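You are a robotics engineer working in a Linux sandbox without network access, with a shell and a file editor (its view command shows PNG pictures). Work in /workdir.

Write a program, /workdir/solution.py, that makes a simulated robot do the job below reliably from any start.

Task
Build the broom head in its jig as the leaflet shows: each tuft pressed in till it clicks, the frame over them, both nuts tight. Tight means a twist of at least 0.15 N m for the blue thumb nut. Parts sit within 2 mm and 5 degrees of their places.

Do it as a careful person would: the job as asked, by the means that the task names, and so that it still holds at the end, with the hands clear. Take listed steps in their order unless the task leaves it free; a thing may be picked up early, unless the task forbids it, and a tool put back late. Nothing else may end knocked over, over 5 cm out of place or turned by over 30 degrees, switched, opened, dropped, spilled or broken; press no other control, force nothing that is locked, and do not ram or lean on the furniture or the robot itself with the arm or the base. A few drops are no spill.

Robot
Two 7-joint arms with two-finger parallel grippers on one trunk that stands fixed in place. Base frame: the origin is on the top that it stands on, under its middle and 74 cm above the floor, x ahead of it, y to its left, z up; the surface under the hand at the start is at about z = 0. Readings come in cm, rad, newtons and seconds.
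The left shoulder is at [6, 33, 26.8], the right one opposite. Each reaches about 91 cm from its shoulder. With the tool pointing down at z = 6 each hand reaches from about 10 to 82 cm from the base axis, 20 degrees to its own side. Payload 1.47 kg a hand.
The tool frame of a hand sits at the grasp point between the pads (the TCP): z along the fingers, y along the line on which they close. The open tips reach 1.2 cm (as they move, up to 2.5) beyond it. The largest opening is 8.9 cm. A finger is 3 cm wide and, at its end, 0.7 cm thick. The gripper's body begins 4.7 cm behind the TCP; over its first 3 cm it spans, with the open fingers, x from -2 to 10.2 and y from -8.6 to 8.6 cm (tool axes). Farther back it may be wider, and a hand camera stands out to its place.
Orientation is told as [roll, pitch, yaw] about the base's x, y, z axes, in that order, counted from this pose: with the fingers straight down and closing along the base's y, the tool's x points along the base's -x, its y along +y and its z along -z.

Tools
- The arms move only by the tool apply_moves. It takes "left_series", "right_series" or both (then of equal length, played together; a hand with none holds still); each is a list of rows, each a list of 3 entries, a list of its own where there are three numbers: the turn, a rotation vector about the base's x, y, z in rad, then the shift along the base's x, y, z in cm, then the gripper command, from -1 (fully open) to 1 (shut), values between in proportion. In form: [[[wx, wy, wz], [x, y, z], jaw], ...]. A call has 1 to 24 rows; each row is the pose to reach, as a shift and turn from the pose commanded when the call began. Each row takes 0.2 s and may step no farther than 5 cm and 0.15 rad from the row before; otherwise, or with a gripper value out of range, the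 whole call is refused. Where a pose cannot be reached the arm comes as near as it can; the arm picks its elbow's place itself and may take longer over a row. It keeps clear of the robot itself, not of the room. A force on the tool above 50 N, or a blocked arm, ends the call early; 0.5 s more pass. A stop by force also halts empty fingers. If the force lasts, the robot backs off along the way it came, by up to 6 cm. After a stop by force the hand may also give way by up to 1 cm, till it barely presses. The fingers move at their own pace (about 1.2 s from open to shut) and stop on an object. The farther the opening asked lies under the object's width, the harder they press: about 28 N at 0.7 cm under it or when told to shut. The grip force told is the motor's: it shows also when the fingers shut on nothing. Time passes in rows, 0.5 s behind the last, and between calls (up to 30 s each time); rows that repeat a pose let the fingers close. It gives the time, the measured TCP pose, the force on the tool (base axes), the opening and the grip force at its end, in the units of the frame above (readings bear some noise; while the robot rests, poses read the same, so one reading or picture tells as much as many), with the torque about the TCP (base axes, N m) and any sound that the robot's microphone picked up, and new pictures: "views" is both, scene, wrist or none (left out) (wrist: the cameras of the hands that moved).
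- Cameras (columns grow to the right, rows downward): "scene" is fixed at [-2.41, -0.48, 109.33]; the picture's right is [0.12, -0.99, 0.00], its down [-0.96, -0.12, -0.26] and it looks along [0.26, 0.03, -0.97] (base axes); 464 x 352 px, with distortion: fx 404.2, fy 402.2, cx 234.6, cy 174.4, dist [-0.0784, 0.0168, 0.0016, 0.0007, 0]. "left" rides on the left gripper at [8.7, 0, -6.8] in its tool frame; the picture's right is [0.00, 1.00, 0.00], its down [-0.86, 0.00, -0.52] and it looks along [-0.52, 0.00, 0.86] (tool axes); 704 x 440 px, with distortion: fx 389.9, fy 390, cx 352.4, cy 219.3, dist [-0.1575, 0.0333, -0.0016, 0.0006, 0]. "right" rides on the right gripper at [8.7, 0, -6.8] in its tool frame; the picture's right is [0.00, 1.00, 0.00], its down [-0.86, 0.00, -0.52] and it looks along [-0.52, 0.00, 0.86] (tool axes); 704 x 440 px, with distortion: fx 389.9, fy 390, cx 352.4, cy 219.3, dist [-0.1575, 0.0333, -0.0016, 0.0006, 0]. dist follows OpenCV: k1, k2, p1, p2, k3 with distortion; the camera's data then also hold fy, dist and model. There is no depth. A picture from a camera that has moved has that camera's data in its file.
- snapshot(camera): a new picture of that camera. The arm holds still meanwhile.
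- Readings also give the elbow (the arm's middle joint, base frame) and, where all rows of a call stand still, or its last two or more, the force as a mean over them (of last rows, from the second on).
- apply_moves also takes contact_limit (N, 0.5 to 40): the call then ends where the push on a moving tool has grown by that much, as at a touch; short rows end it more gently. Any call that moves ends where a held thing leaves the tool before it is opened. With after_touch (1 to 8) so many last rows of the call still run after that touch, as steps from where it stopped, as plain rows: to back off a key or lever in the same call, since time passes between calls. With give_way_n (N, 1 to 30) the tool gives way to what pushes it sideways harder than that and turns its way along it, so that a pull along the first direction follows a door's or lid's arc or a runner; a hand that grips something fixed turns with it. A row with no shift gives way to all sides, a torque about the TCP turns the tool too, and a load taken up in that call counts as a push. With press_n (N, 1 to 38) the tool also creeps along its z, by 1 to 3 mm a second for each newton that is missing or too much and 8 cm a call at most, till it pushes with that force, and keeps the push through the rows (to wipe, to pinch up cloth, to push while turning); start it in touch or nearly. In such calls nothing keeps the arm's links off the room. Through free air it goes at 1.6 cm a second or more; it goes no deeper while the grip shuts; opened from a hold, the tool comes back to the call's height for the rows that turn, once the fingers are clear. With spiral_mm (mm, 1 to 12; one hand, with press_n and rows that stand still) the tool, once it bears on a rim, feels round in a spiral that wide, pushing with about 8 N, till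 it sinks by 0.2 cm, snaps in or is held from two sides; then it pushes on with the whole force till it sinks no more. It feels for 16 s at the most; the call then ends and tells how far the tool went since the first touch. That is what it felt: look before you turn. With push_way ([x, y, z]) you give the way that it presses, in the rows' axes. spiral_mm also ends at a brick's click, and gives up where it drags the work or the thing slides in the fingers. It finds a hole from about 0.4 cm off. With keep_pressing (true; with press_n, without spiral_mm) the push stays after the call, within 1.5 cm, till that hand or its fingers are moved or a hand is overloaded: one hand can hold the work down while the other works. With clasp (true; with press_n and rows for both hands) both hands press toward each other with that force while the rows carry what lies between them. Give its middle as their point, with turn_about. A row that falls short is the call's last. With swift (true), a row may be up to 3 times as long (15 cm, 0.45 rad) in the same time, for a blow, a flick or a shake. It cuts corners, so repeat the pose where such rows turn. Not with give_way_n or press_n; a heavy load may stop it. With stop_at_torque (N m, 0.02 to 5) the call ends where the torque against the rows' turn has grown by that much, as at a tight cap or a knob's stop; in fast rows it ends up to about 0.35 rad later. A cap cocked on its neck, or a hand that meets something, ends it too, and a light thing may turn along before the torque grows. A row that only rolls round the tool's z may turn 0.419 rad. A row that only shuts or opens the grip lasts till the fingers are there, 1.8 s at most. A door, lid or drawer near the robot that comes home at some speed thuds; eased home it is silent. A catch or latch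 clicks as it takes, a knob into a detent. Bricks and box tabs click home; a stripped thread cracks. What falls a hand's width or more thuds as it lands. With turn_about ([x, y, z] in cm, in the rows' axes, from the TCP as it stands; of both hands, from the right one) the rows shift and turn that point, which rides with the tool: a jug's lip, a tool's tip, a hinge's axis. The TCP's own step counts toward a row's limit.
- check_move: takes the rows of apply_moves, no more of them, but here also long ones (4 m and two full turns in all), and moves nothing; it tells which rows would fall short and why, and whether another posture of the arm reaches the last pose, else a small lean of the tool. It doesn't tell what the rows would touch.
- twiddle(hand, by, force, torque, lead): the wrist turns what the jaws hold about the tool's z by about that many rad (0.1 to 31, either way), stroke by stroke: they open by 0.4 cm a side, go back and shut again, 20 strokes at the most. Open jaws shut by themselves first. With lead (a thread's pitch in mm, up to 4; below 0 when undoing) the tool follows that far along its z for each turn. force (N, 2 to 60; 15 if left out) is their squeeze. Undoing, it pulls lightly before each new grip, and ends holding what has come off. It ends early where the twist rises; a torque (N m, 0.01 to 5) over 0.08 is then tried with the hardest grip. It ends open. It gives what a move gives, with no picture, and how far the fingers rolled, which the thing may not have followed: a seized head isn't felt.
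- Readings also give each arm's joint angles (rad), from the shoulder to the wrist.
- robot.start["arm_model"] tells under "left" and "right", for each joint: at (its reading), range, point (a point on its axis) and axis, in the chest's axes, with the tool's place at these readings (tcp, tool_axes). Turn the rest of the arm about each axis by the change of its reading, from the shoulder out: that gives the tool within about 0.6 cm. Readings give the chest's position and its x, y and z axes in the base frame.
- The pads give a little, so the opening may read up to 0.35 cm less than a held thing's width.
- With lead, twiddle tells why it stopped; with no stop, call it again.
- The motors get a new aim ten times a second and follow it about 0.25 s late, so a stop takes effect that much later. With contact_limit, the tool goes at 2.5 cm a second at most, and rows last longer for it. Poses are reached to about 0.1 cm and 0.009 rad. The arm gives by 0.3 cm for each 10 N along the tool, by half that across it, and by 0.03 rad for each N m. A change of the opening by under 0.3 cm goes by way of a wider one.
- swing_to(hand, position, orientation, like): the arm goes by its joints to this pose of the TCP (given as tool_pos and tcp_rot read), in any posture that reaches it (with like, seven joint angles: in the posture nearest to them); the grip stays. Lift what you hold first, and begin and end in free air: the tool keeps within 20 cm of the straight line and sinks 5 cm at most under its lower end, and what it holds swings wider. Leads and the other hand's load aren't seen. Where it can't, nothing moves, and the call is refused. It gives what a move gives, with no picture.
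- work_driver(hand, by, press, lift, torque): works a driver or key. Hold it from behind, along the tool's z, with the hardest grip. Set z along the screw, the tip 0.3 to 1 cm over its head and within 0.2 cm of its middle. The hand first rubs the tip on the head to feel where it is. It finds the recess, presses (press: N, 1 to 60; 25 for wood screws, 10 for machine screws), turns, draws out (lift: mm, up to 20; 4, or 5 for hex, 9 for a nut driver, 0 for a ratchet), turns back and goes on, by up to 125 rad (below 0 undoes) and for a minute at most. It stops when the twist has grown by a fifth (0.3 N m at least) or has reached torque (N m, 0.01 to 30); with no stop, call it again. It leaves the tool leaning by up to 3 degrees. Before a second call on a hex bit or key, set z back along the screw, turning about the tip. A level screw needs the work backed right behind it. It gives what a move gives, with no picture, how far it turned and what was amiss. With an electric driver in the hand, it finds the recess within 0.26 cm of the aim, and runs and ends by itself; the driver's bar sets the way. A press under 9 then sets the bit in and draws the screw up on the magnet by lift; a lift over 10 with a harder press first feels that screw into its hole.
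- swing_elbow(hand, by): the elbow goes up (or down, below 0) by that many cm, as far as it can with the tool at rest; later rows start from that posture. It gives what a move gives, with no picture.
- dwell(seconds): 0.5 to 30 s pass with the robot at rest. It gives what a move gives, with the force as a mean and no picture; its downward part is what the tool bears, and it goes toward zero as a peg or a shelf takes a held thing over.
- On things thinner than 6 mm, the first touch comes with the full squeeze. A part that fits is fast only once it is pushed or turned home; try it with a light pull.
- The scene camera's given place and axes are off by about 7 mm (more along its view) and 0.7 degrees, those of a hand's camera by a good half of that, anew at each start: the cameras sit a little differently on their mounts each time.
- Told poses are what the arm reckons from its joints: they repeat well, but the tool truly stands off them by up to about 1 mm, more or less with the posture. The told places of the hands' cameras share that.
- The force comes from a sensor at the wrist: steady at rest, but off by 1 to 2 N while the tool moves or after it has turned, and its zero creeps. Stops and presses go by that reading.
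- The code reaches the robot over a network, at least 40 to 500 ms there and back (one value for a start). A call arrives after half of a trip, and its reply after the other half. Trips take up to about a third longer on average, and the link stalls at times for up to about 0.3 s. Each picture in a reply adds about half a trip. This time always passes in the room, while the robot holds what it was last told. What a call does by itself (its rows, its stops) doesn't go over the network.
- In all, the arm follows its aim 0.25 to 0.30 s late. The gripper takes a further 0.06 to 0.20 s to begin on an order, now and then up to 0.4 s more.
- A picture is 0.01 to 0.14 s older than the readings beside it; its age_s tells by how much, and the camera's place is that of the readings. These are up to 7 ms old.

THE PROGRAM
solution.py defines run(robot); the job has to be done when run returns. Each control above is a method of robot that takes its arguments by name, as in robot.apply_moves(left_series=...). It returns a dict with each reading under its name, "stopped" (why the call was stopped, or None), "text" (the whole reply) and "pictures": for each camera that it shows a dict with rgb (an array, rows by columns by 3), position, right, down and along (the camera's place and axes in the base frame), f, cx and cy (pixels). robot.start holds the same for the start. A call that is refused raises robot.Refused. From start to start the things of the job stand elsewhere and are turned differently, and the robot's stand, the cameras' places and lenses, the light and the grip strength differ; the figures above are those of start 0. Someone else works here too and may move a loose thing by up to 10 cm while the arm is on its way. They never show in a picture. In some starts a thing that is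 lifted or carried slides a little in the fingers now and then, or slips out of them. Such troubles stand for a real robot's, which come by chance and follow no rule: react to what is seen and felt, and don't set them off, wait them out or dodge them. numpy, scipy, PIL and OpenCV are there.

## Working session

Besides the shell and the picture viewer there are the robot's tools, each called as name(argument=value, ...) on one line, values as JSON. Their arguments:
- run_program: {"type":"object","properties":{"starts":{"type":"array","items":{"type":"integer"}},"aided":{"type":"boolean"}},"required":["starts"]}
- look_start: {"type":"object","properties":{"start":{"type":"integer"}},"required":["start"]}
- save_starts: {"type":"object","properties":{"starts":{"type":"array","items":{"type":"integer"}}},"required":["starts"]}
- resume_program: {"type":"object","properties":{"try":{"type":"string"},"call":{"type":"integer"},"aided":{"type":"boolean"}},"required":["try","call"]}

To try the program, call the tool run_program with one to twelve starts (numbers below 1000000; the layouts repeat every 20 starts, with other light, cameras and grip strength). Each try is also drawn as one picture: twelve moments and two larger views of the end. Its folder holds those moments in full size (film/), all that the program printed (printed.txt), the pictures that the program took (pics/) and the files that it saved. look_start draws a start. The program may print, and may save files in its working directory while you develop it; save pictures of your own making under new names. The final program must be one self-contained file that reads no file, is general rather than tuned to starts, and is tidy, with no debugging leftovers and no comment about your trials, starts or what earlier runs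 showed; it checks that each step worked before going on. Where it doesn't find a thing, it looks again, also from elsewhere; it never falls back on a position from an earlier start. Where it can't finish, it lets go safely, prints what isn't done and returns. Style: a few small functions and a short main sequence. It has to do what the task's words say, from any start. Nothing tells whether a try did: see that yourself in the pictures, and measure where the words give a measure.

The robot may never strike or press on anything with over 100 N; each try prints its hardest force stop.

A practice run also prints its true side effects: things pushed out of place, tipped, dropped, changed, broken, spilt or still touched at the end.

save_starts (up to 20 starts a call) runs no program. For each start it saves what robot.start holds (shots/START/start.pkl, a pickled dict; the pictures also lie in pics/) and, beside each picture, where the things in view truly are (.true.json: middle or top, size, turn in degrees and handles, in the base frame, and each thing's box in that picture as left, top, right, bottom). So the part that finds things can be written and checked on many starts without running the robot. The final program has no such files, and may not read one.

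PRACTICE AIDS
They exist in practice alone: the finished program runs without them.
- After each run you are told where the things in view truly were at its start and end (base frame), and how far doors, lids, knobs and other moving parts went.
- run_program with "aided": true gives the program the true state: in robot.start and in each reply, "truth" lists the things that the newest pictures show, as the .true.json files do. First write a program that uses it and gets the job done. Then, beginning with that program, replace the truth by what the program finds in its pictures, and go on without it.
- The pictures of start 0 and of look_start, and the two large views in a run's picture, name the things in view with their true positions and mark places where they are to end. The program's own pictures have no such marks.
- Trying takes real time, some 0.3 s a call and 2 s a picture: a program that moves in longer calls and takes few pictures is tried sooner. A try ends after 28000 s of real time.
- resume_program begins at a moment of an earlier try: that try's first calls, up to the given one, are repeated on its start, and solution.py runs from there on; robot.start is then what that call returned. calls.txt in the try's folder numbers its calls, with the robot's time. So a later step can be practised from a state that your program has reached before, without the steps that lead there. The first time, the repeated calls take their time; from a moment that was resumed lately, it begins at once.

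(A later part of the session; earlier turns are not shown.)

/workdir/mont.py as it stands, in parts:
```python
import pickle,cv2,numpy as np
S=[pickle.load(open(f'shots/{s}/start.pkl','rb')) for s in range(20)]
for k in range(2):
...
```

View /workdir/v/scene0.png

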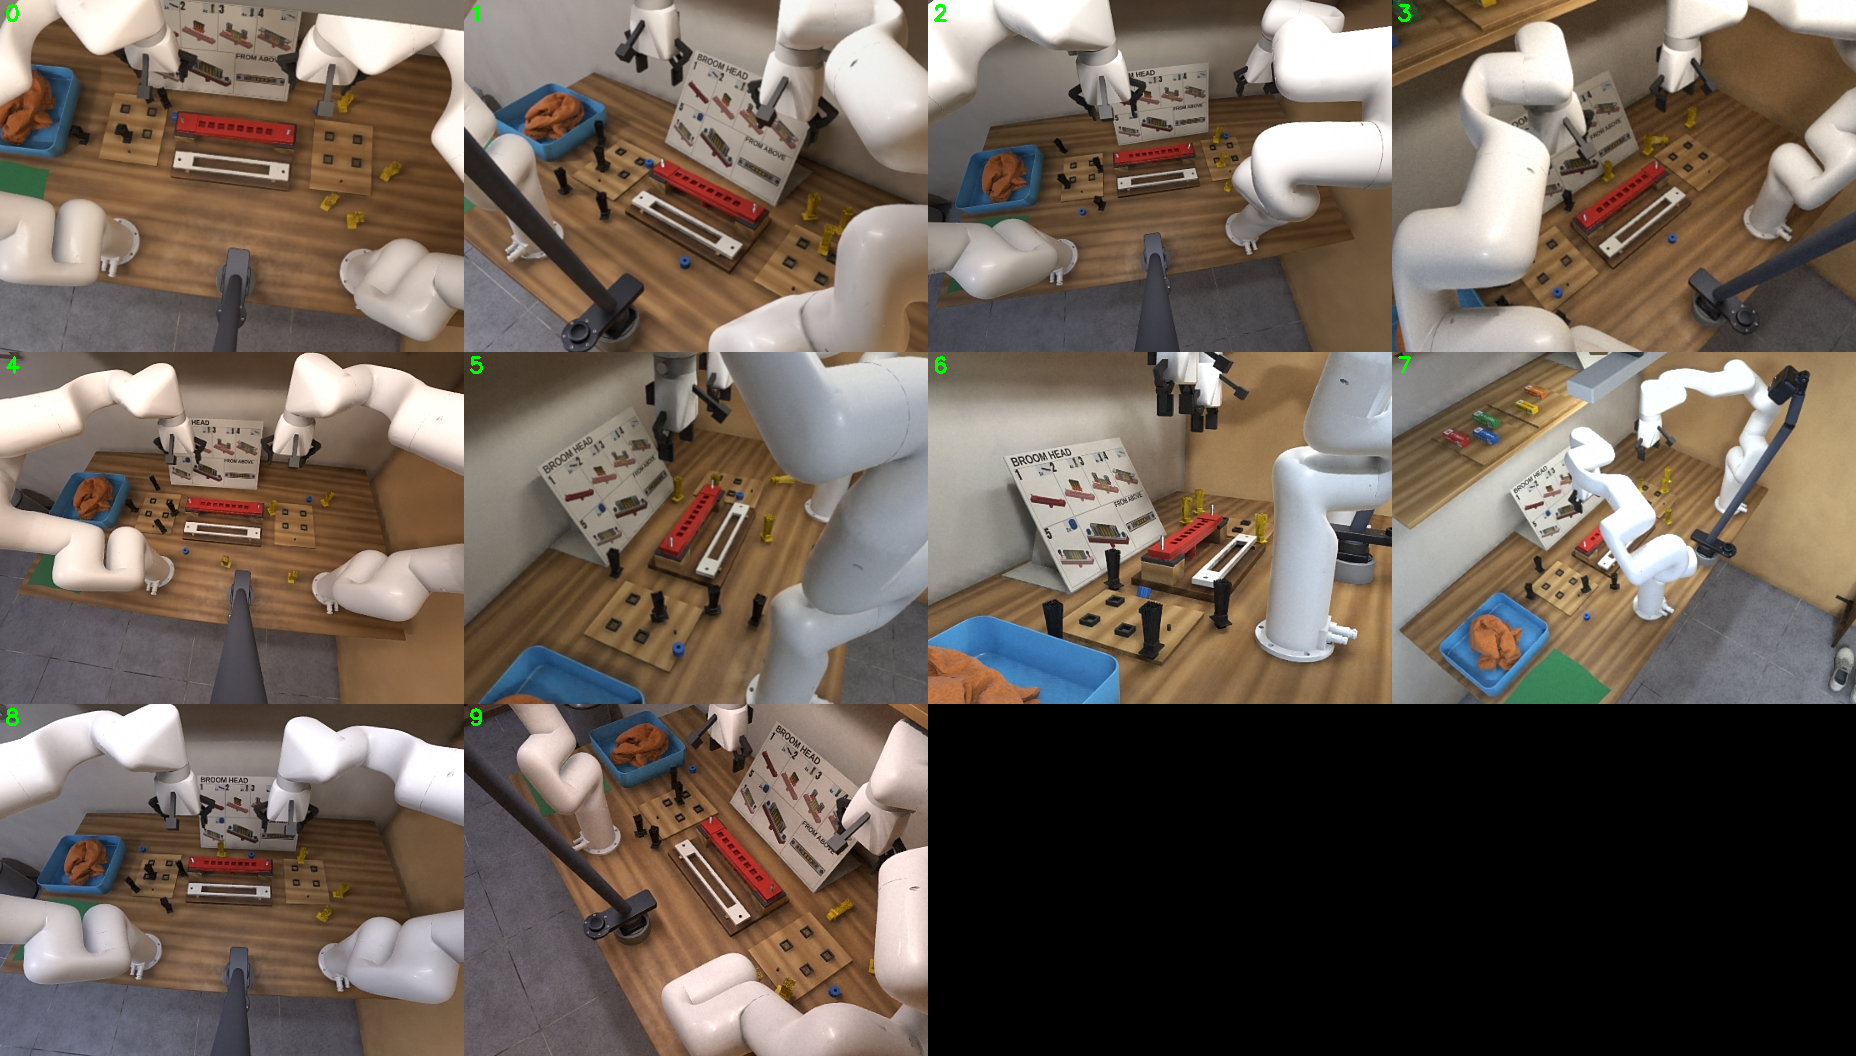

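View /workdir/v/wrist3.png

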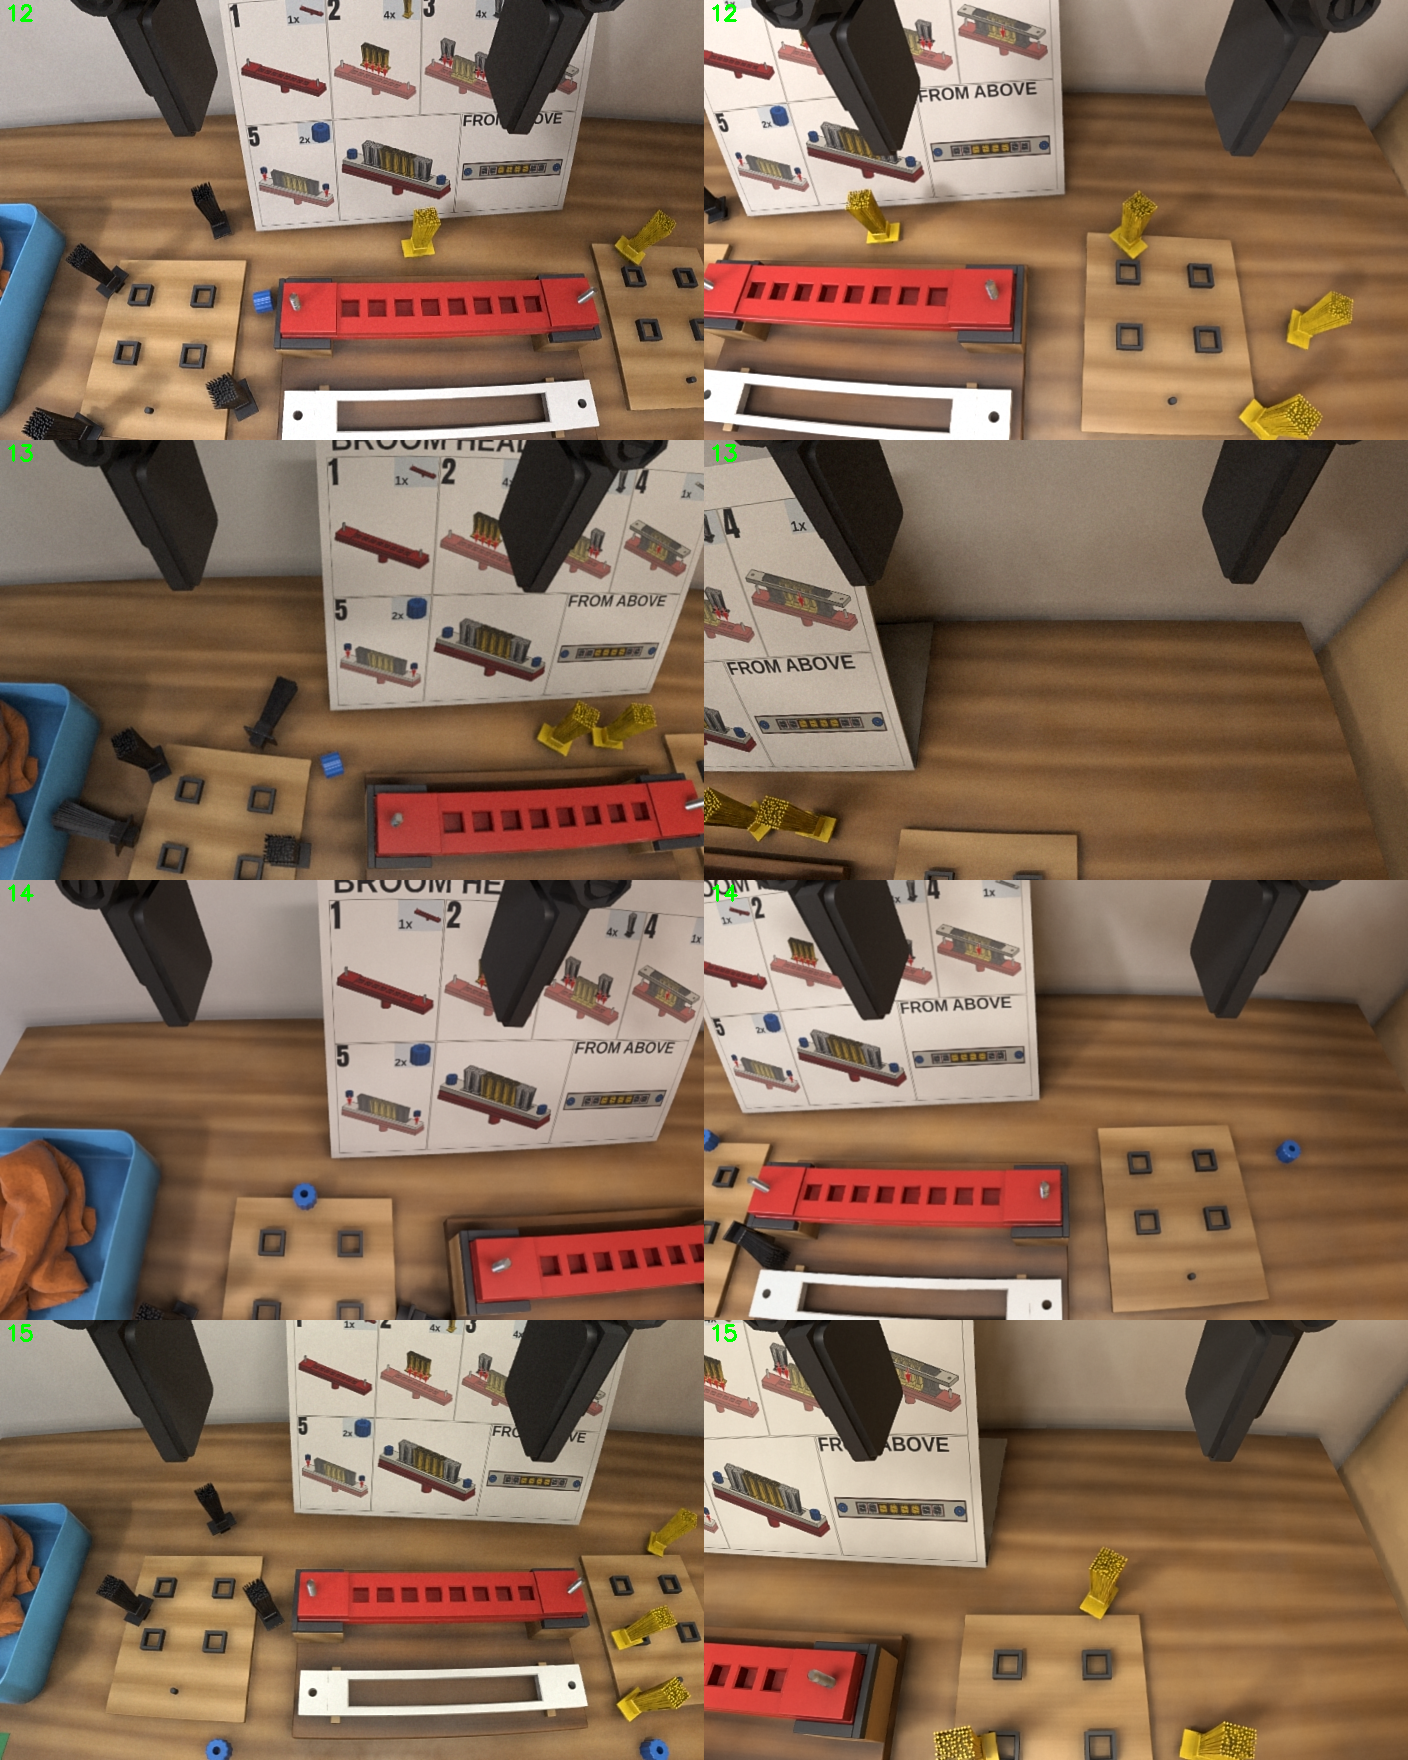

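```bash
cd /workdir; mkdir -p dev; cat > dev/base.py <<'E'
import numpy as np, pickle, time, cv2
from scipy.spatial.transform import Rotation as Rot, Slerp
R0=np.diag([-1.,1,-1])
def ori(yaw,pitch=0,roll=0):
    return Rot.from_euler('xyz',[roll,pitch,yaw],degrees=True).as_matrix()@R0
class X:
    def __init__(s,robot):
        s.r=robot; s.last=robot.start; s.jaw={'left':-1,'right':-1}; s.log=[]
    def pose(s,h):
        return np.array(s.last[h+'_tool_pos'],float), Rot.from_euler('xyz',s.last[h+'_tcp_rot']).as_matrix()@R0
    def call(s,h,rows,views='none',**k):
        t=time.time()
        s.last=s.r.apply_moves(**{h+'_series':rows},views=views,**k)
        return s.last
    def go(s,h,p,R=None,jaw=None,step=4.5,**k):
        if jaw is not None: s.jaw[h]=jaw
        while True:
            p0,Rc=s.pose(h)
            if R is None: R=Rc
            w=Rot.from_matrix(R@Rc.T).as_rotvec(); d=np.array(p,float)-p0
            n=int(max(1,np.ceil(np.linalg.norm(w)/.14),np.ceil(np.linalg.norm(d)/step)))
            rows=[[list(w*i/n),list(d*i/n),s.jaw[h]] for i in range(1,min(n,24)+1)]
            s.call(h,rows,**k)
            if s.last['stopped']: print('STOP',s.last['stopped']); break
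            if n<=24: break
        return s.last
    def rel(s,h,d,**k):
        return s.go(h,s.pose(h)[0]+np.array(d),**k)
    def grip(s,h,jaw):
        s.jaw[h]=jaw
        return s.call(h,[[[0,0,0],[0,0,0],jaw]]*2)
    def show(s,h,tag=''):
        L=s.last
        print(tag,'t',L['time'],*[f"{k}={L[h+'_'+k]}" for k in('tool_pos','tcp_rot','force','ft_torque','grip_width','finger_force')],L['stopped'],{k:v for k,v in L.items() if not k.startswith(('left','right','chest','scene')) and k not in('time','text','pictures','truth','stopped','arm_model')})
    def snap(s,h,name):
        r=s.r.snapshot(camera=h)
        p=r['pictures'][h]
        d={k:v for k,v in s.last.items() if k not in('pictures','left','right','scene')}
        d['pic']=p; d['truth']=r.get('truth'); d['hand']=h
        pickle.dump(d,open(f'{name}.pkl','wb'))
        cv2.imwrite(f'{name}.png',p['rgb'][::-1,::-1,::-1] if h!='scene' else p['rgb'][:,:,::-1])
        return r
    def look(s,h,target,dist,yaw,pitch,name,roll=0):
        R=ori(yaw,pitch,roll)
        c=np.array(target)-dist*(R@[-.5186,0,.855])
        s.go(h,c-R@[8.7,0,-6.8],R); s.show(h,name)
        return s.snap(h,name)
E
cat > dev/e1.py <<'E'
def run(robot):
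    import os
    print(os.getcwd(), [a for a in dir(robot) if not a.startswith('_')])
    x=X(robot)
    print(robot.start['truth'][:3])
    t=time.time()
    r=x.look('right',[33.7,-38,4],30,-26,0,'a0')
    print({k:v for k,v in r.items() if k not in('pictures','truth','right')})
    x.look('right',[52.8,-24.7,4.3],26,8,-30,'a1')
    x.look('right',[52.8,-24.7,4.3],17,8,-45,'a2')
    x.rel('right',[0,0,15])
    x.go('right',[33.7,-38,25],ori(-26))
    x.go('right',[33.7,-30,25],ori(-116))
    x.look('right',[33.7,-38,4.3],17,-116,-45,'a3')
    x.rel('right',[0,0,10])
    x.look('right',[33.7,-38,8.6],17,-116,31,'a4')
    x.go('right',[33.7,-20,30],ori(-90))
    print(time.time()-t)
    x.look('left',[39.5,5,7],24,0,0,'b0')
    x.look('left',[39.5,5,7],24,0,31,'b1')
    x.look('left',[30,5,4],24,0,31,'b2')
    x.go('left',[30,19,22],ori(0))
    x.look('left',[39.5,19,7],19,0,-30,'b3')
    x.go('left',[30,19,22],ori(0))
    x.look('left',[43.6,22.9,1],25,0,10,'b4')
    x.go('left',[33.7,10,30],ori(0))
    x.look('left',[60,12.6,13],40,0,-15,'b5')
    print(time.time()-t)
    print(x.last['text'])
E
cat dev/base.py dev/e1.py > solution.py
```

```text
(no output)
```

run_program(starts=[0], aided=true)

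```text
start 0: the program ran to its end; ended at 45 s after 30 calls; force stops 0; side effects: none; picture: runs/003_start0/film.png
truly, at the start (base frame, cm): white clamp frame middle [30.0, 5.0, 3.4], turned -90.0 degrees; black bristle tuft middle [35.4, 35.3, 5.2], turned 90.0 degrees; black bristle tuft middle [33.7, 48.2, 4.3], turned 87.0 degrees; black bristle tuft middle [47.2, 26.4, 5.2], turned -54.0 degrees; black bristle tuft middle [48.4, 31.8, 5.2], turned 124.0 degrees; yellow bristle tuft middle [52.8, -24.7, 4.3], turned 98.0 degrees; yellow bristle tuft middle [19.1, -28.9, 4.3], turned 97.0 degrees; yellow bristle tuft middle [33.7, -38.0, 4.3], turned -116.0 degrees; yellow bristle tuft middle [23.3, -22.0, 4.3], turned -117.0 degrees; blue thumb nut middle [43.6, 22.9, 1.2], turned -178.0 degrees; blue thumb nut middle [50.7, -17.7, 1.0], turned -61.0 degrees; red broom block middle [39.5, 5.0, 6.7], turned -90.0 degrees; broom head leaflet middle [62.3, 12.6, 13.3], turned -90.0 degrees; black tuft board middle [38.8, 34.3, 1.0], turned -91.0 degrees; broom jig middle [35.5, 5.0, 3.4], turned -90.0 degrees; yellow tuft board middle [37.5, -25.5, 1.0], turned -90.0 degrees
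truly, at the end (base frame, cm): white clamp frame middle [30.0, 5.0, 3.4], turned -90.0 degrees; black bristle tuft middle [35.4, 35.3, 5.2], turned 90.0 degrees; black bristle tuft middle [33.7, 48.2, 4.3], turned 87.0 degrees; black bristle tuft middle [47.2, 26.4, 5.2], turned -54.0 degrees; black bristle tuft middle [48.4, 31.8, 5.2], turned 124.0 degrees; yellow bristle tuft middle [52.8, -24.7, 4.3], turned 98.0 degrees; yellow bristle tuft middle [19.1, -28.9, 4.3], turned 97.0 degrees; yellow bristle tuft middle [33.7, -38.0, 4.3], turned -116.0 degrees; yellow bristle tuft middle [23.3, -22.0, 4.3], turned -117.0 degrees; blue thumb nut middle [43.6, 22.9, 1.2], turned -178.0 degrees; blue thumb nut middle [50.7, -17.7, 1.0], turned -61.0 degrees; yellow tuft board middle [37.5, -25.5, 1.0], turned -90.0 degrees; red broom block middle [39.5, 5.0, 6.7], turned -90.0 degrees; broom head leaflet middle [62.3, 12.6, 13.3], turned -90.0 degrees; broom jig middle [35.5, 5.0, 3.4], turned -90.0 degrees; black tuft board middle [38.8, 34.3, 1.0], turned -91.0 degrees
1 None {}
{'stopped': None, 'text': 'taken', 'taken': ''}
a1 t 5.4 tool_pos=[41.07, -26.27, 15.23] tcp_rot=[-0.005, -0.517, 0.141] force=[0.1, 0.3, -0.4] ft_torque=[-0.02, -0.03, -0.01] grip_width=8.89 finger_force=0.1 None {}
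a2 t 8.0 tool_pos=[47.29, -25.51, 9.69] tcp_rot=[0.008, -0.785, 0.138] force=[0.5, 0.4, -0.4] ft_torque=[-0.02, 0.02, -0.04] grip_width=8.89 finger_force=0.0 None {}
a3 t 18.8 tool_pos=[36.08, -33.03, 9.69] tcp_rot=[0.0, -0.78, -2.025] force=[1.8, 0.6, 2.3] ft_torque=[0.18, 0.12, -0.13] grip_width=8.89 finger_force=0.1 None {}
a4 t 24.9 tool_pos=[31.95, -41.41, 15.32] tcp_rot=[0.005, 0.534, -2.019] force=[2.2, 0.8, 1.3] ft_torque=[-0.2, 0.36, 0.13] grip_width=8.89 finger_force=0.0 None {}
39.154505014419556
b0 t 29.8 tool_pos=[35.7, 5.06, 20.72] tcp_rot=[0.004, 0.0, 0.002] force=[0.7, -0.6, -0.2] ft_torque=[0.09, 0.09, 0.01] grip_width=8.89 finger_force=0.0 None {}
b1 t 31.9 tool_pos=[43.4, 4.87, 20.67] tcp_rot=[0.0, 0.541, 0.0] force=[0.5, -0.4, -0.2] ft_torque=[0.05, 0.08, -0.04] grip_width=8.89 finger_force=0.1 None {}
b2 t 33.6 tool_pos=[33.84, 5.07, 17.68] tcp_rot=[-0.002, 0.541, 0.001] force=[0.1, -0.4, -0.2] ft_torque=[0.06, 0.04, -0.04] grip_width=8.89 finger_force=0.0 None {}
b3 t 37.4 tool_pos=[33.75, 18.91, 14.65] tcp_rot=[0.007, -0.513, -0.003] force=[0.4, -0.7, 0.1] ft_torque=[0.08, 0.08, 0.05] grip_width=8.89 finger_force=0.1 None {}
b4 t 40.9 tool_pos=[41.99, 22.95, 16.18] tcp_rot=[0.006, 0.178, 0.005] force=[0.5, -0.7, 0.7] ft_torque=[0.11, 0.06, -0.03] grip_width=8.89 finger_force=0.1 None {}
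b5 t 44.4 tool_pos=[41.31, 12.59, 36.32] tcp_rot=[-0.005, -0.253, 0.0] force=[0.3, -0.7, -0.2] ft_torque=[0.09, 0.04, 0.04] grip_width=8.89 finger_force=0.1 None {}
68.14843201637268
time: 44.4
left_tool_pos: [41.31, 12.59, 36.32]
left_tcp_rot: [-0.005, -0.253, 0.0]
left_force: [0.3, -0.7, -0.2]
left_ft_torque: [0.09, 0.04, 0.04]
left_grip_width: 8.89
left_finger_force: 0.1
left_joint angles: [1.484, -0.555, -0.653, 2.094, -0.531, 1.356, -2.187]
left_elbow: [8.11, 45.1, 53.9]
right_tool_pos: [33.66, -20.16, 30.05]
right_tcp_rot: [0.002, 0.005, -1.576]
right_force: [2.0, 0.7, 1.6]
right_ft_torque: [-0.09, 0.34, 0.01]
right_grip_width: 8.89
right_finger_force: 0.0
right_joint angles: [0.461, -0.604, -0.023, 2.374, -0.009, 1.368, -1.121]
right_elbow: [-4.98, -38.6, 53.9]
left joints allow a turn about the tool's z of: [1.396, -5.585]
chest position: [-0.02, 0.0, 26.8]
chest axes: [[1.0, 0.0, 0.0], [0.0, 1.0, 0.0], [0.0, 0.0, 1.0]]
```

```bash
cd /workdir; ls runs/003_start0 runs/003_start0/pics | head -60; head -c 1500 runs/003_start0/printed.txt; cat > m.py <<'E'
import sys,cv2,numpy as np
# usage: m.py out cols scale files...
out,cols,sc=sys.argv[1],int(sys.argv[2]),float(sys.argv[3])
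ims=[cv2.imread(f) for f in sys.argv[4:]]
h,w=ims[0].shape[:2]
ims=[cv2.resize(i,(int(w*sc),int(h*sc)),interpolation=cv2.INTER_AREA if sc<1 else cv2.INTER_CUBIC) for i in ims]
for i,f in zip(ims,sys.argv[4:]): cv2.putText(i,f.split('/')[-1][:-4],(4,16),0,.5,(0,255,0),1)
while len(ims)%cols: ims.append(ims[0]*0)
cv2.imwrite(out,np.vstack([np.hstack(ims[i:i+cols]) for i in range(0,len(ims),cols)]))
E
cd runs/003_start0; python3 ../../m.py ../../v/a.png 2 1 a1.png a2.png a3.png a4.png;  python3 ../../m.py ../../v/b.png 2 1 b?.png
```

```text
runs/003_start0:
a0.pkl
a0.png
a1.pkl
a1.png
a2.pkl
a2.png
a3.pkl
a3.png
a4.pkl
a4.png
b0.pkl
b0.png
b1.pkl
b1.png
b2.pkl
b2.png
b3.pkl
b3.png
b4.pkl
b4.png
b5.pkl
b5.png
calls.txt
film
film.png
pics
printed.txt
solution.py

runs/003_start0/pics:
000_left.json
000_left.png
000_right.json
000_right.png
000_scene.json
000_scene.png
002_right.json
002_right.png
005_right.json
005_right.png
007_right.json
007_right.png
014_right.json
014_right.png
018_right.json
018_right.png
022_left.json
022_left.png
024_left.json
024_left.png
027_left.json
027_left.png
030_left.json
030_left.png
034_left.json
034_left.png
038_left.json
038_left.png
/workdir/runs/003_start0 ['Refused', 'start']
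[{'name': 'white clamp frame', 'centre': [30.0, 5.0, 3.4], 'size': [31.2, 4.6, 1.2], 'yaw': -90.0, 'tilt': 0, 'foot_top_z': [2.8, 4.0]}, {'name': 'black bristle tuft', 'centre': [35.4, 35.3, 5.2], 'size': [2.4, 3.8, 8.6], 'yaw': 90.0, 'tilt': 0, 'foot_top_z': [0.9, 9.5]}, {'name': 'black bristle tuft', 'centre': [33.7, 48.2, 4.3], 'size': [2.4, 3.8, 8.6], 'yaw': 87.0, 'tilt': 0, 'foot_top_z': [0.0, 8.6]}]
a0 t 2.9 tool_pos=[27.61, -35.06, 22.93] tcp_rot=[0.002, -0.005, -0.454] force=[0.5, 0.3, 0.5] ft_torque=[-0.04, 0.08, 0.0] grip_width=8.89 finger_force=0.1 None {}
{'stopped': None, 'text': 'taken', 'taken': ''}
a1 t 5.4 tool_pos=[41.07, -26.27, 15.23] tcp_rot=[-0.005, -0.517, 0.141] force=[0.1, 0.3, -0.4] ft_torque=[-0.02, -0.03, -0.01] grip_width=8.89 finger_force=0.1 None {}
a2 t 8.0 tool_pos=[47.29, -25.51, 9.69] tcp_rot=[0.008, -0.785, 0.138] force=[0.5, 0.4, -0.4] ft_torque=[-0.02, 0.02, -0.04] grip_width=8.89 finger_force=0.0 None {}
a3 t 18.8 tool_pos=[36.08, -33.03, 9.69] tcp_rot=[0.0, -0.78, -2.025] force=[1.8, 0.6, 2.3] ft_torque=[0.18, 0.12, -0.13] grip_width=8.89 finger_force=0.1 None {}
a4 t 24.9 tool_pos=[31.95, -41.41, 15.32] tcp_rot=[0.005, 0.534, -2.019] force=[2.2, 0.8, 1.3] ft_torque=[-0.2, 0.36, 0.13] grip_width=8.89 finger_force=0.0 None {}
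39.154505014419556
b0 t 29.8 tool_pos=[35.7, 5.06, 20.72] tcp_rot=[0.004, 0.0, 0.002] force=[0.7, -0.6, -0.2] ft_torque=[0.09, 0.09, 0.01] grip_width=8.89 finger_force=0
```

View /workdir/v/a.png

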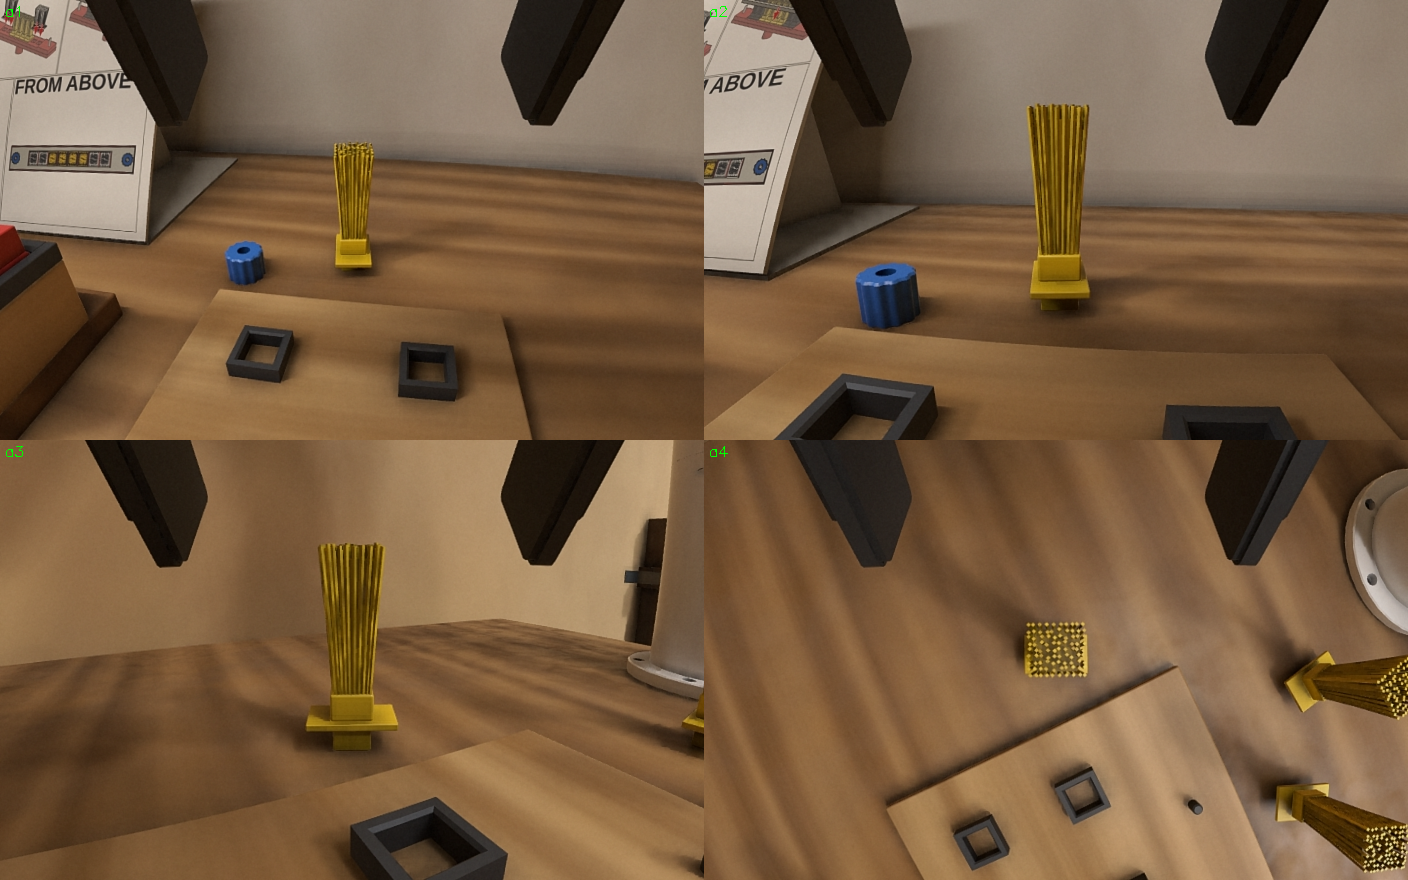

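View /workdir/v/b.png

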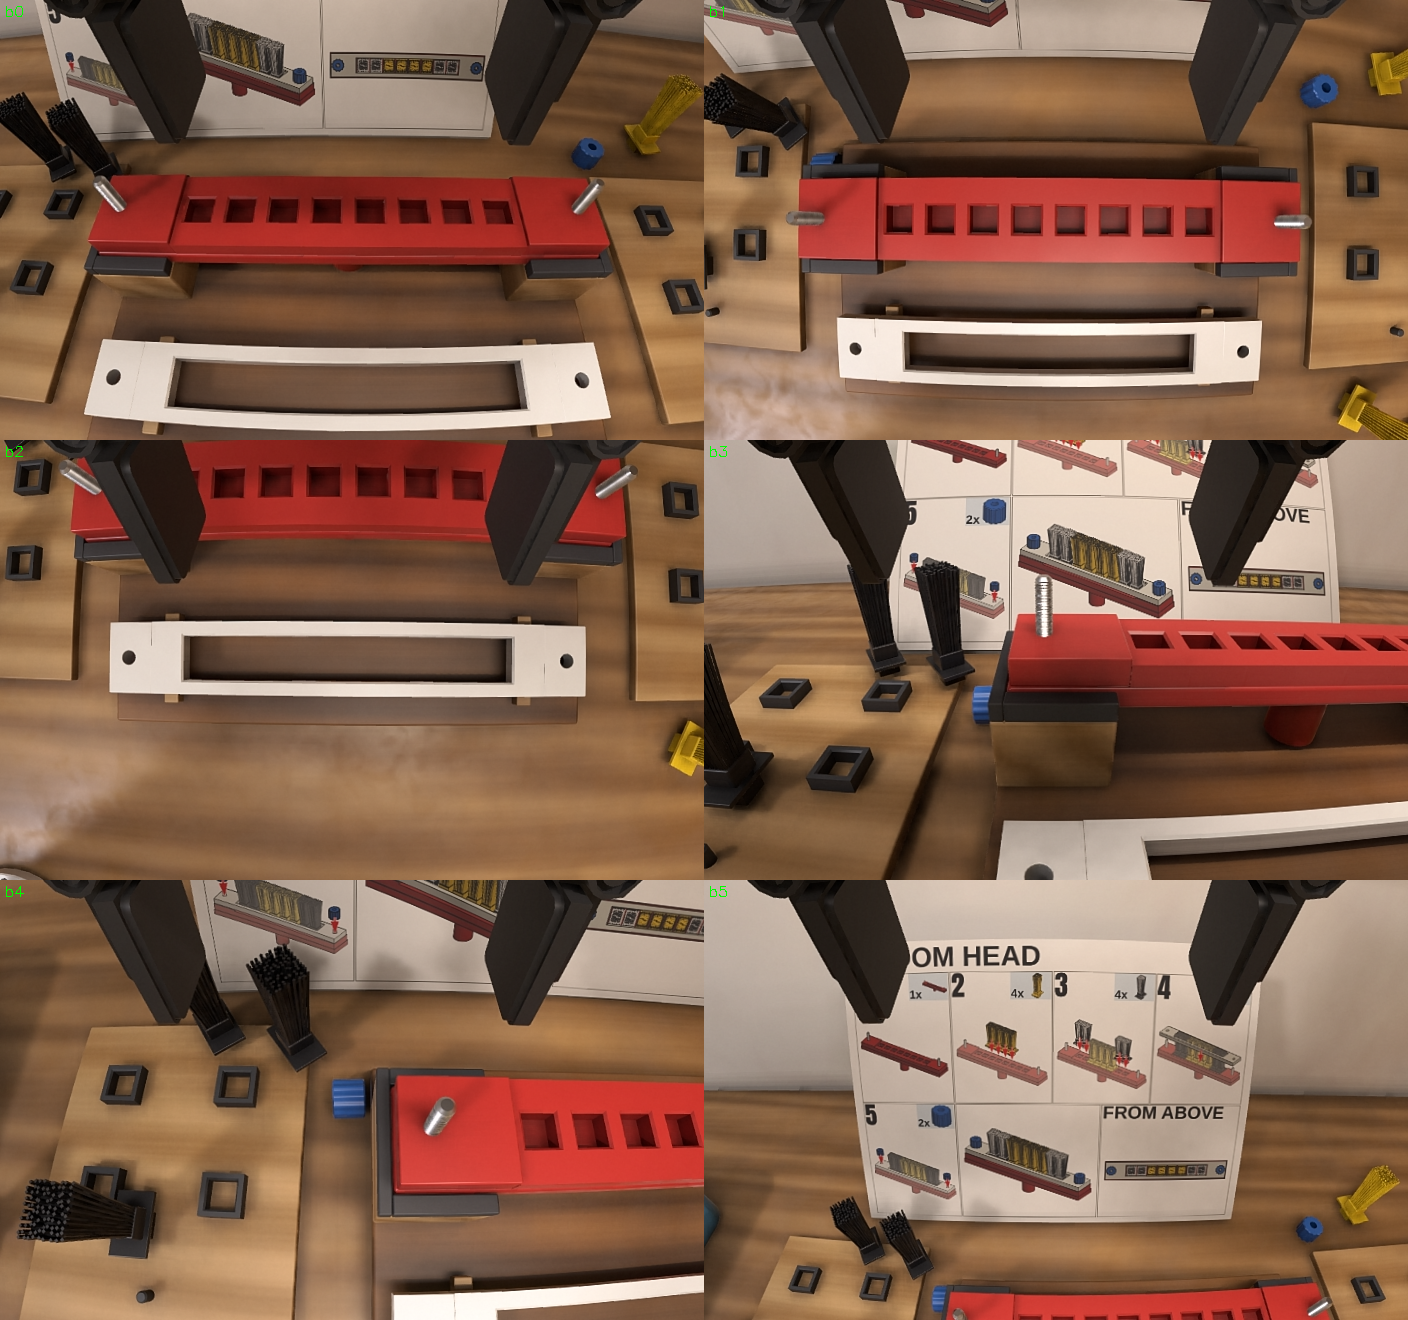

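```bash
cd /workdir; cat > dev/cam.py <<'E'
import numpy as np, cv2, pickle, json
from scipy.spatial.transform import Rotation as Rot
class Cam:
    def __init__(s,p):
        s.rgb=p['rgb']; s.c=np.array(p['position'],float)
        s.R=Rot.from_matrix(np.array([p['right'],p['down'],p['along']],float).T).as_matrix()
        s.K=np.array([[p['f'],0,p['cx']],[0,p['fy'],p['cy']],[0,0,1.]]); s.d=np.array(p['dist'],float)
    def proj(s,P):
        Q=(np.array(P,float)-s.c)@s.R
        x,y=Q[...,0]/Q[...,2],Q[...,1]/Q[...,2]; r=x*x+y*y; k1,k2,p1,p2,k3=s.d
        g=1+k1*r+k2*r*r+k3*r**3
        return np.stack([s.K[0,0]*(x*g+2*p1*x*y+p2*(r+2*x*x))+s.K[0,2],s.K[1,1]*(y*g+p1*(r+2*y*y)+2*p2*x*y)+s.K[1,2]],-1)
    def ray(s,uv):
        n=cv2.undistortPointsIter(np.array(uv,float).reshape(-1,1,2),s.K,s.d,None,None,(3,50,1e-9)).reshape(-1,2)
        return np.c_[n,np.ones(len(n))]@s.R.T
    def plane(s,uv,z):
        r=s.ray(uv); return s.c+r*((z-s.c[2])/r[:,2])[:,None]
    def warp(s,o,a,b,wa,wb,res):
        u=np.arange(-wa,wa+1e-9,res); v=np.arange(-wb,wb+1e-9,res)
        P=np.array(o)+u[None,:,None]*np.array(a)+v[:,None,None]*np.array(b)
        m=s.proj(P).astype(np.float32)
        return cv2.remap(s.rgb,m[...,0],m[...,1],cv2.INTER_CUBIC)
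def truth(s):
    seen={}
    for c in ['scene','left','right']:
        for t in json.load(open(f'/workdir/shots/{s}/pics/000_{c}.true.json'))['things']:
            seen[(t['name'],tuple(t['centre']))]=t
    return list(seen.values())
def grid(im,wa,wb,res,step=1):
    im=im[:,:,::-1].copy(); o=im.copy()
    for u in np.arange(-np.floor(wa),wa,step):
        x=int(round((u+wa)/res)); cv2.line(o,(x,0),(x,im.shape[0]),(255,255,0),1); cv2.putText(im,'%g'%u,(x+2,10),0,.35,(0,255,0))
    for v in np.arange(-np.floor(wb),wb,step):
        y=int(round((v+wb)/res)); cv2.line(o,(0,y),(im.shape[1],y),(255,255,0),1); cv2.putText(im,'%g'%v,(0,y-2),0,.35,(0,255,0))
    return cv2.addWeighted(im,.75,o,.25,0)
E
cat > t1.py <<'E'
import sys; sys.path.insert(0,'dev')
from cam import *
out=[]
for s in range(20):
    st=pickle.load(open(f'shots/{s}/start.pkl','rb'))
    t=[t for t in truth(s) if 'leaf' in t['name']][0]
    Rz=Rot.from_euler('z',t['yaw']+90,degrees=True).as_matrix()
    up=Rz@[.47,0,.883]; a=Rz@[0,-1,0]
    o=np.array([*t['centre'][:2],0])+Rz@[-9.6,0,0]+up*7+a*7
    ims=[Cam(st['pictures'][c]).warp(o,a,-up,14,6,.14) for c in('left','right')]
    im=np.hstack(ims)[:,:,::-1].copy(); cv2.putText(im,str(s),(2,12),0,.5,(0,255,0)); out.append(im)
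cv2.imwrite('v/leaf.png',np.vstack([np.hstack(out[i:i+4]) for i in range(0,20,4)]))
L=lambda n:Cam(pickle.load(open(f'runs/003_start0/{n}.pkl','rb'))['pic'])
ims=[]
for n,c,yaw in(('a2',[52.8,-24.7,4],8),('a3',[33.7,-38,4],-116)):
    a=Rot.from_euler('z',yaw,degrees=True).apply([0,-1,0])
    ims.append(grid(L(n).warp(c,a,[0,0,-1],3,5.5,.016),3,5.5,.016))
ims.append(grid(L('b3').warp([39.5,18.8,8],[0,-1,0],[0,0,-1],5,5.5,.016),5,5.5,.016))
cv2.imwrite('v/a.png',np.hstack(ims))
E
python3 t1.py
```

```text
(no output)
```

View /workdir/v/leaf.png

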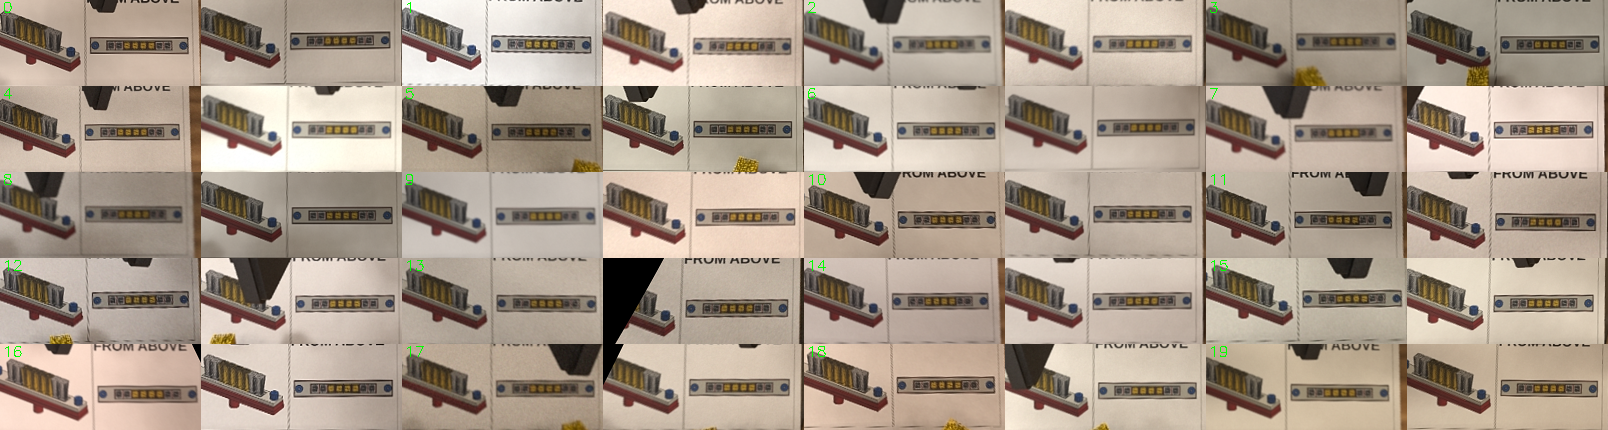

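View /workdir/v/a.png

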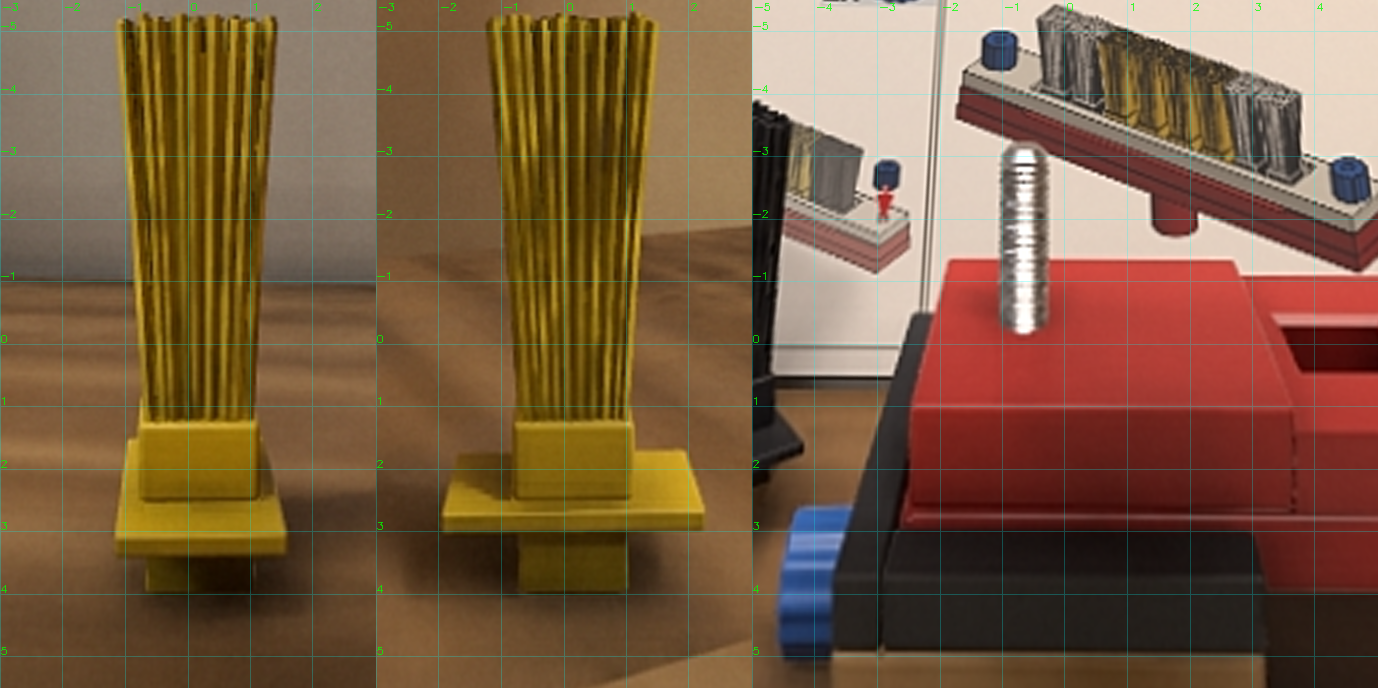

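```bash
cd /workdir; cat > t1.py <<'E'
import sys; sys.path.insert(0,'dev')
from cam import *
L=lambda n:Cam(pickle.load(open(f'runs/003_start0/{n}.pkl','rb'))['pic'])
ims=[]
for n,c in(('b0',[39.5,5,7.6]),('b1',[39.5,5,7.6]),('b2',[30,5,4])):
    ims.append(grid(L(n).warp(c,[0,-1,0],[-1,0,0],18,4,.022),18,4,.022))
cv2.imwrite('v/a.png',np.vstack(ims))
E
python3 t1.py
```

```text
(no output)
```

View /workdir/v/a.png

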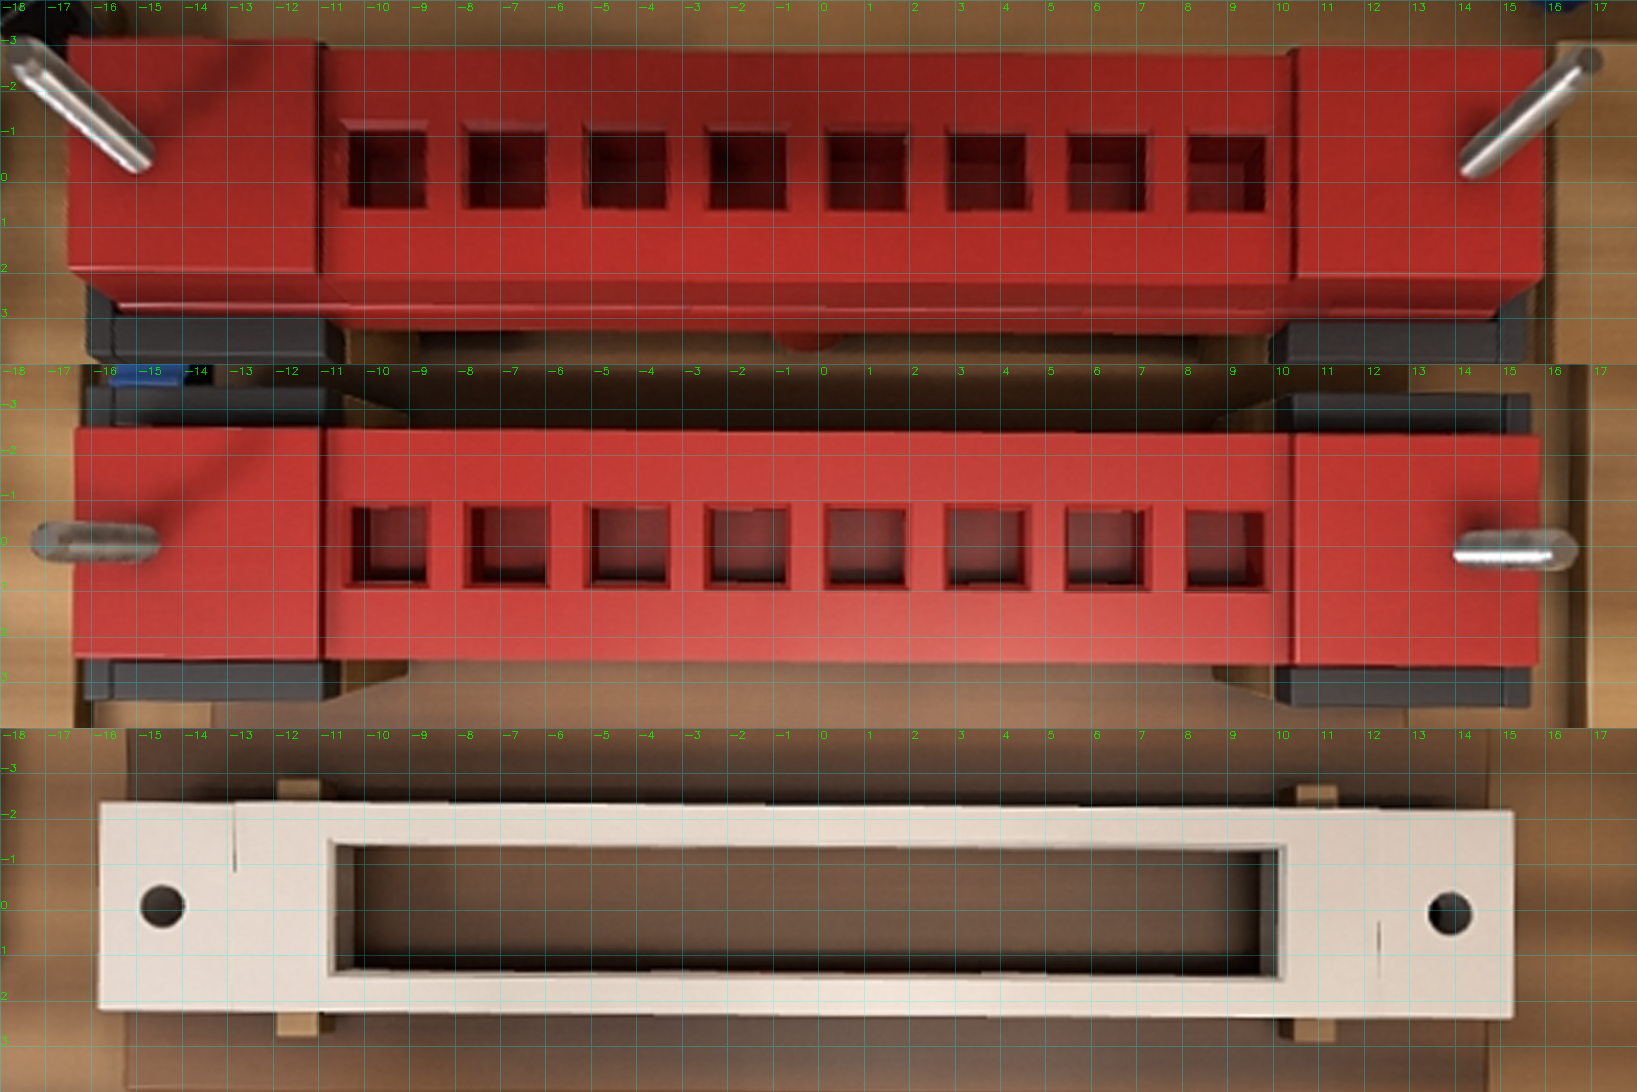

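```bash
cd /workdir; cat > dev/e2.py <<'E'
def J(w): return 1-2*w/8.9
def run(robot):
    x=X(robot); h='right'
    x.go(h,[33.7,-38,20],ori(-116),jaw=J(5)); x.show(h)
    x.go(h,[33.7,-38,12],ori(-116)); x.show(h)
    x.go(h,[33.7,-38,7.6],ori(-116)); x.show(h)
    x.snap(h,'c0')
    x.grip(h,1); x.show(h,'grip')
    x.snap(h,'c1')
    x.rel(h,[0,0,14]); x.show(h)
    x.go(h,[39.5,5-3.9,21],ori(-90))
    x.go(h,[39.5,5-3.9,16.2],ori(-90)); x.show(h)
    x.go(h,[39.5,5-3.9,16.2],ori(-90)); x.show(h)
    x.snap(h,'c2')
    x.look('left',[39.5,1.1,22],42,-50,-50,'c3')
    for i in range(20):
        r=x.call(h,[[[0,0,0],[0,0,-.2],1]]*3); x.show(h,i)
        if 'click' in r['text'] or 'sound' in r['text']: print(r['text'][-300:])
        if abs(r[h+'_force'][2])>32: break
    x.snap(h,'c4')
    x.rel(h,[0,0,.7]); x.show(h)
    x.grip(h,J(5)); x.show(h)
    x.rel(h,[0,0,5]); x.snap(h,'c5')
    x.grip(h,-1)
    x.snap('left','c6')
    x.go(h,[39.5,5-3.9,22],ori(30))
    x.snap('left','c7')
E
cat dev/base.py dev/e2.py > solution.py
```

```text
(no output)
```

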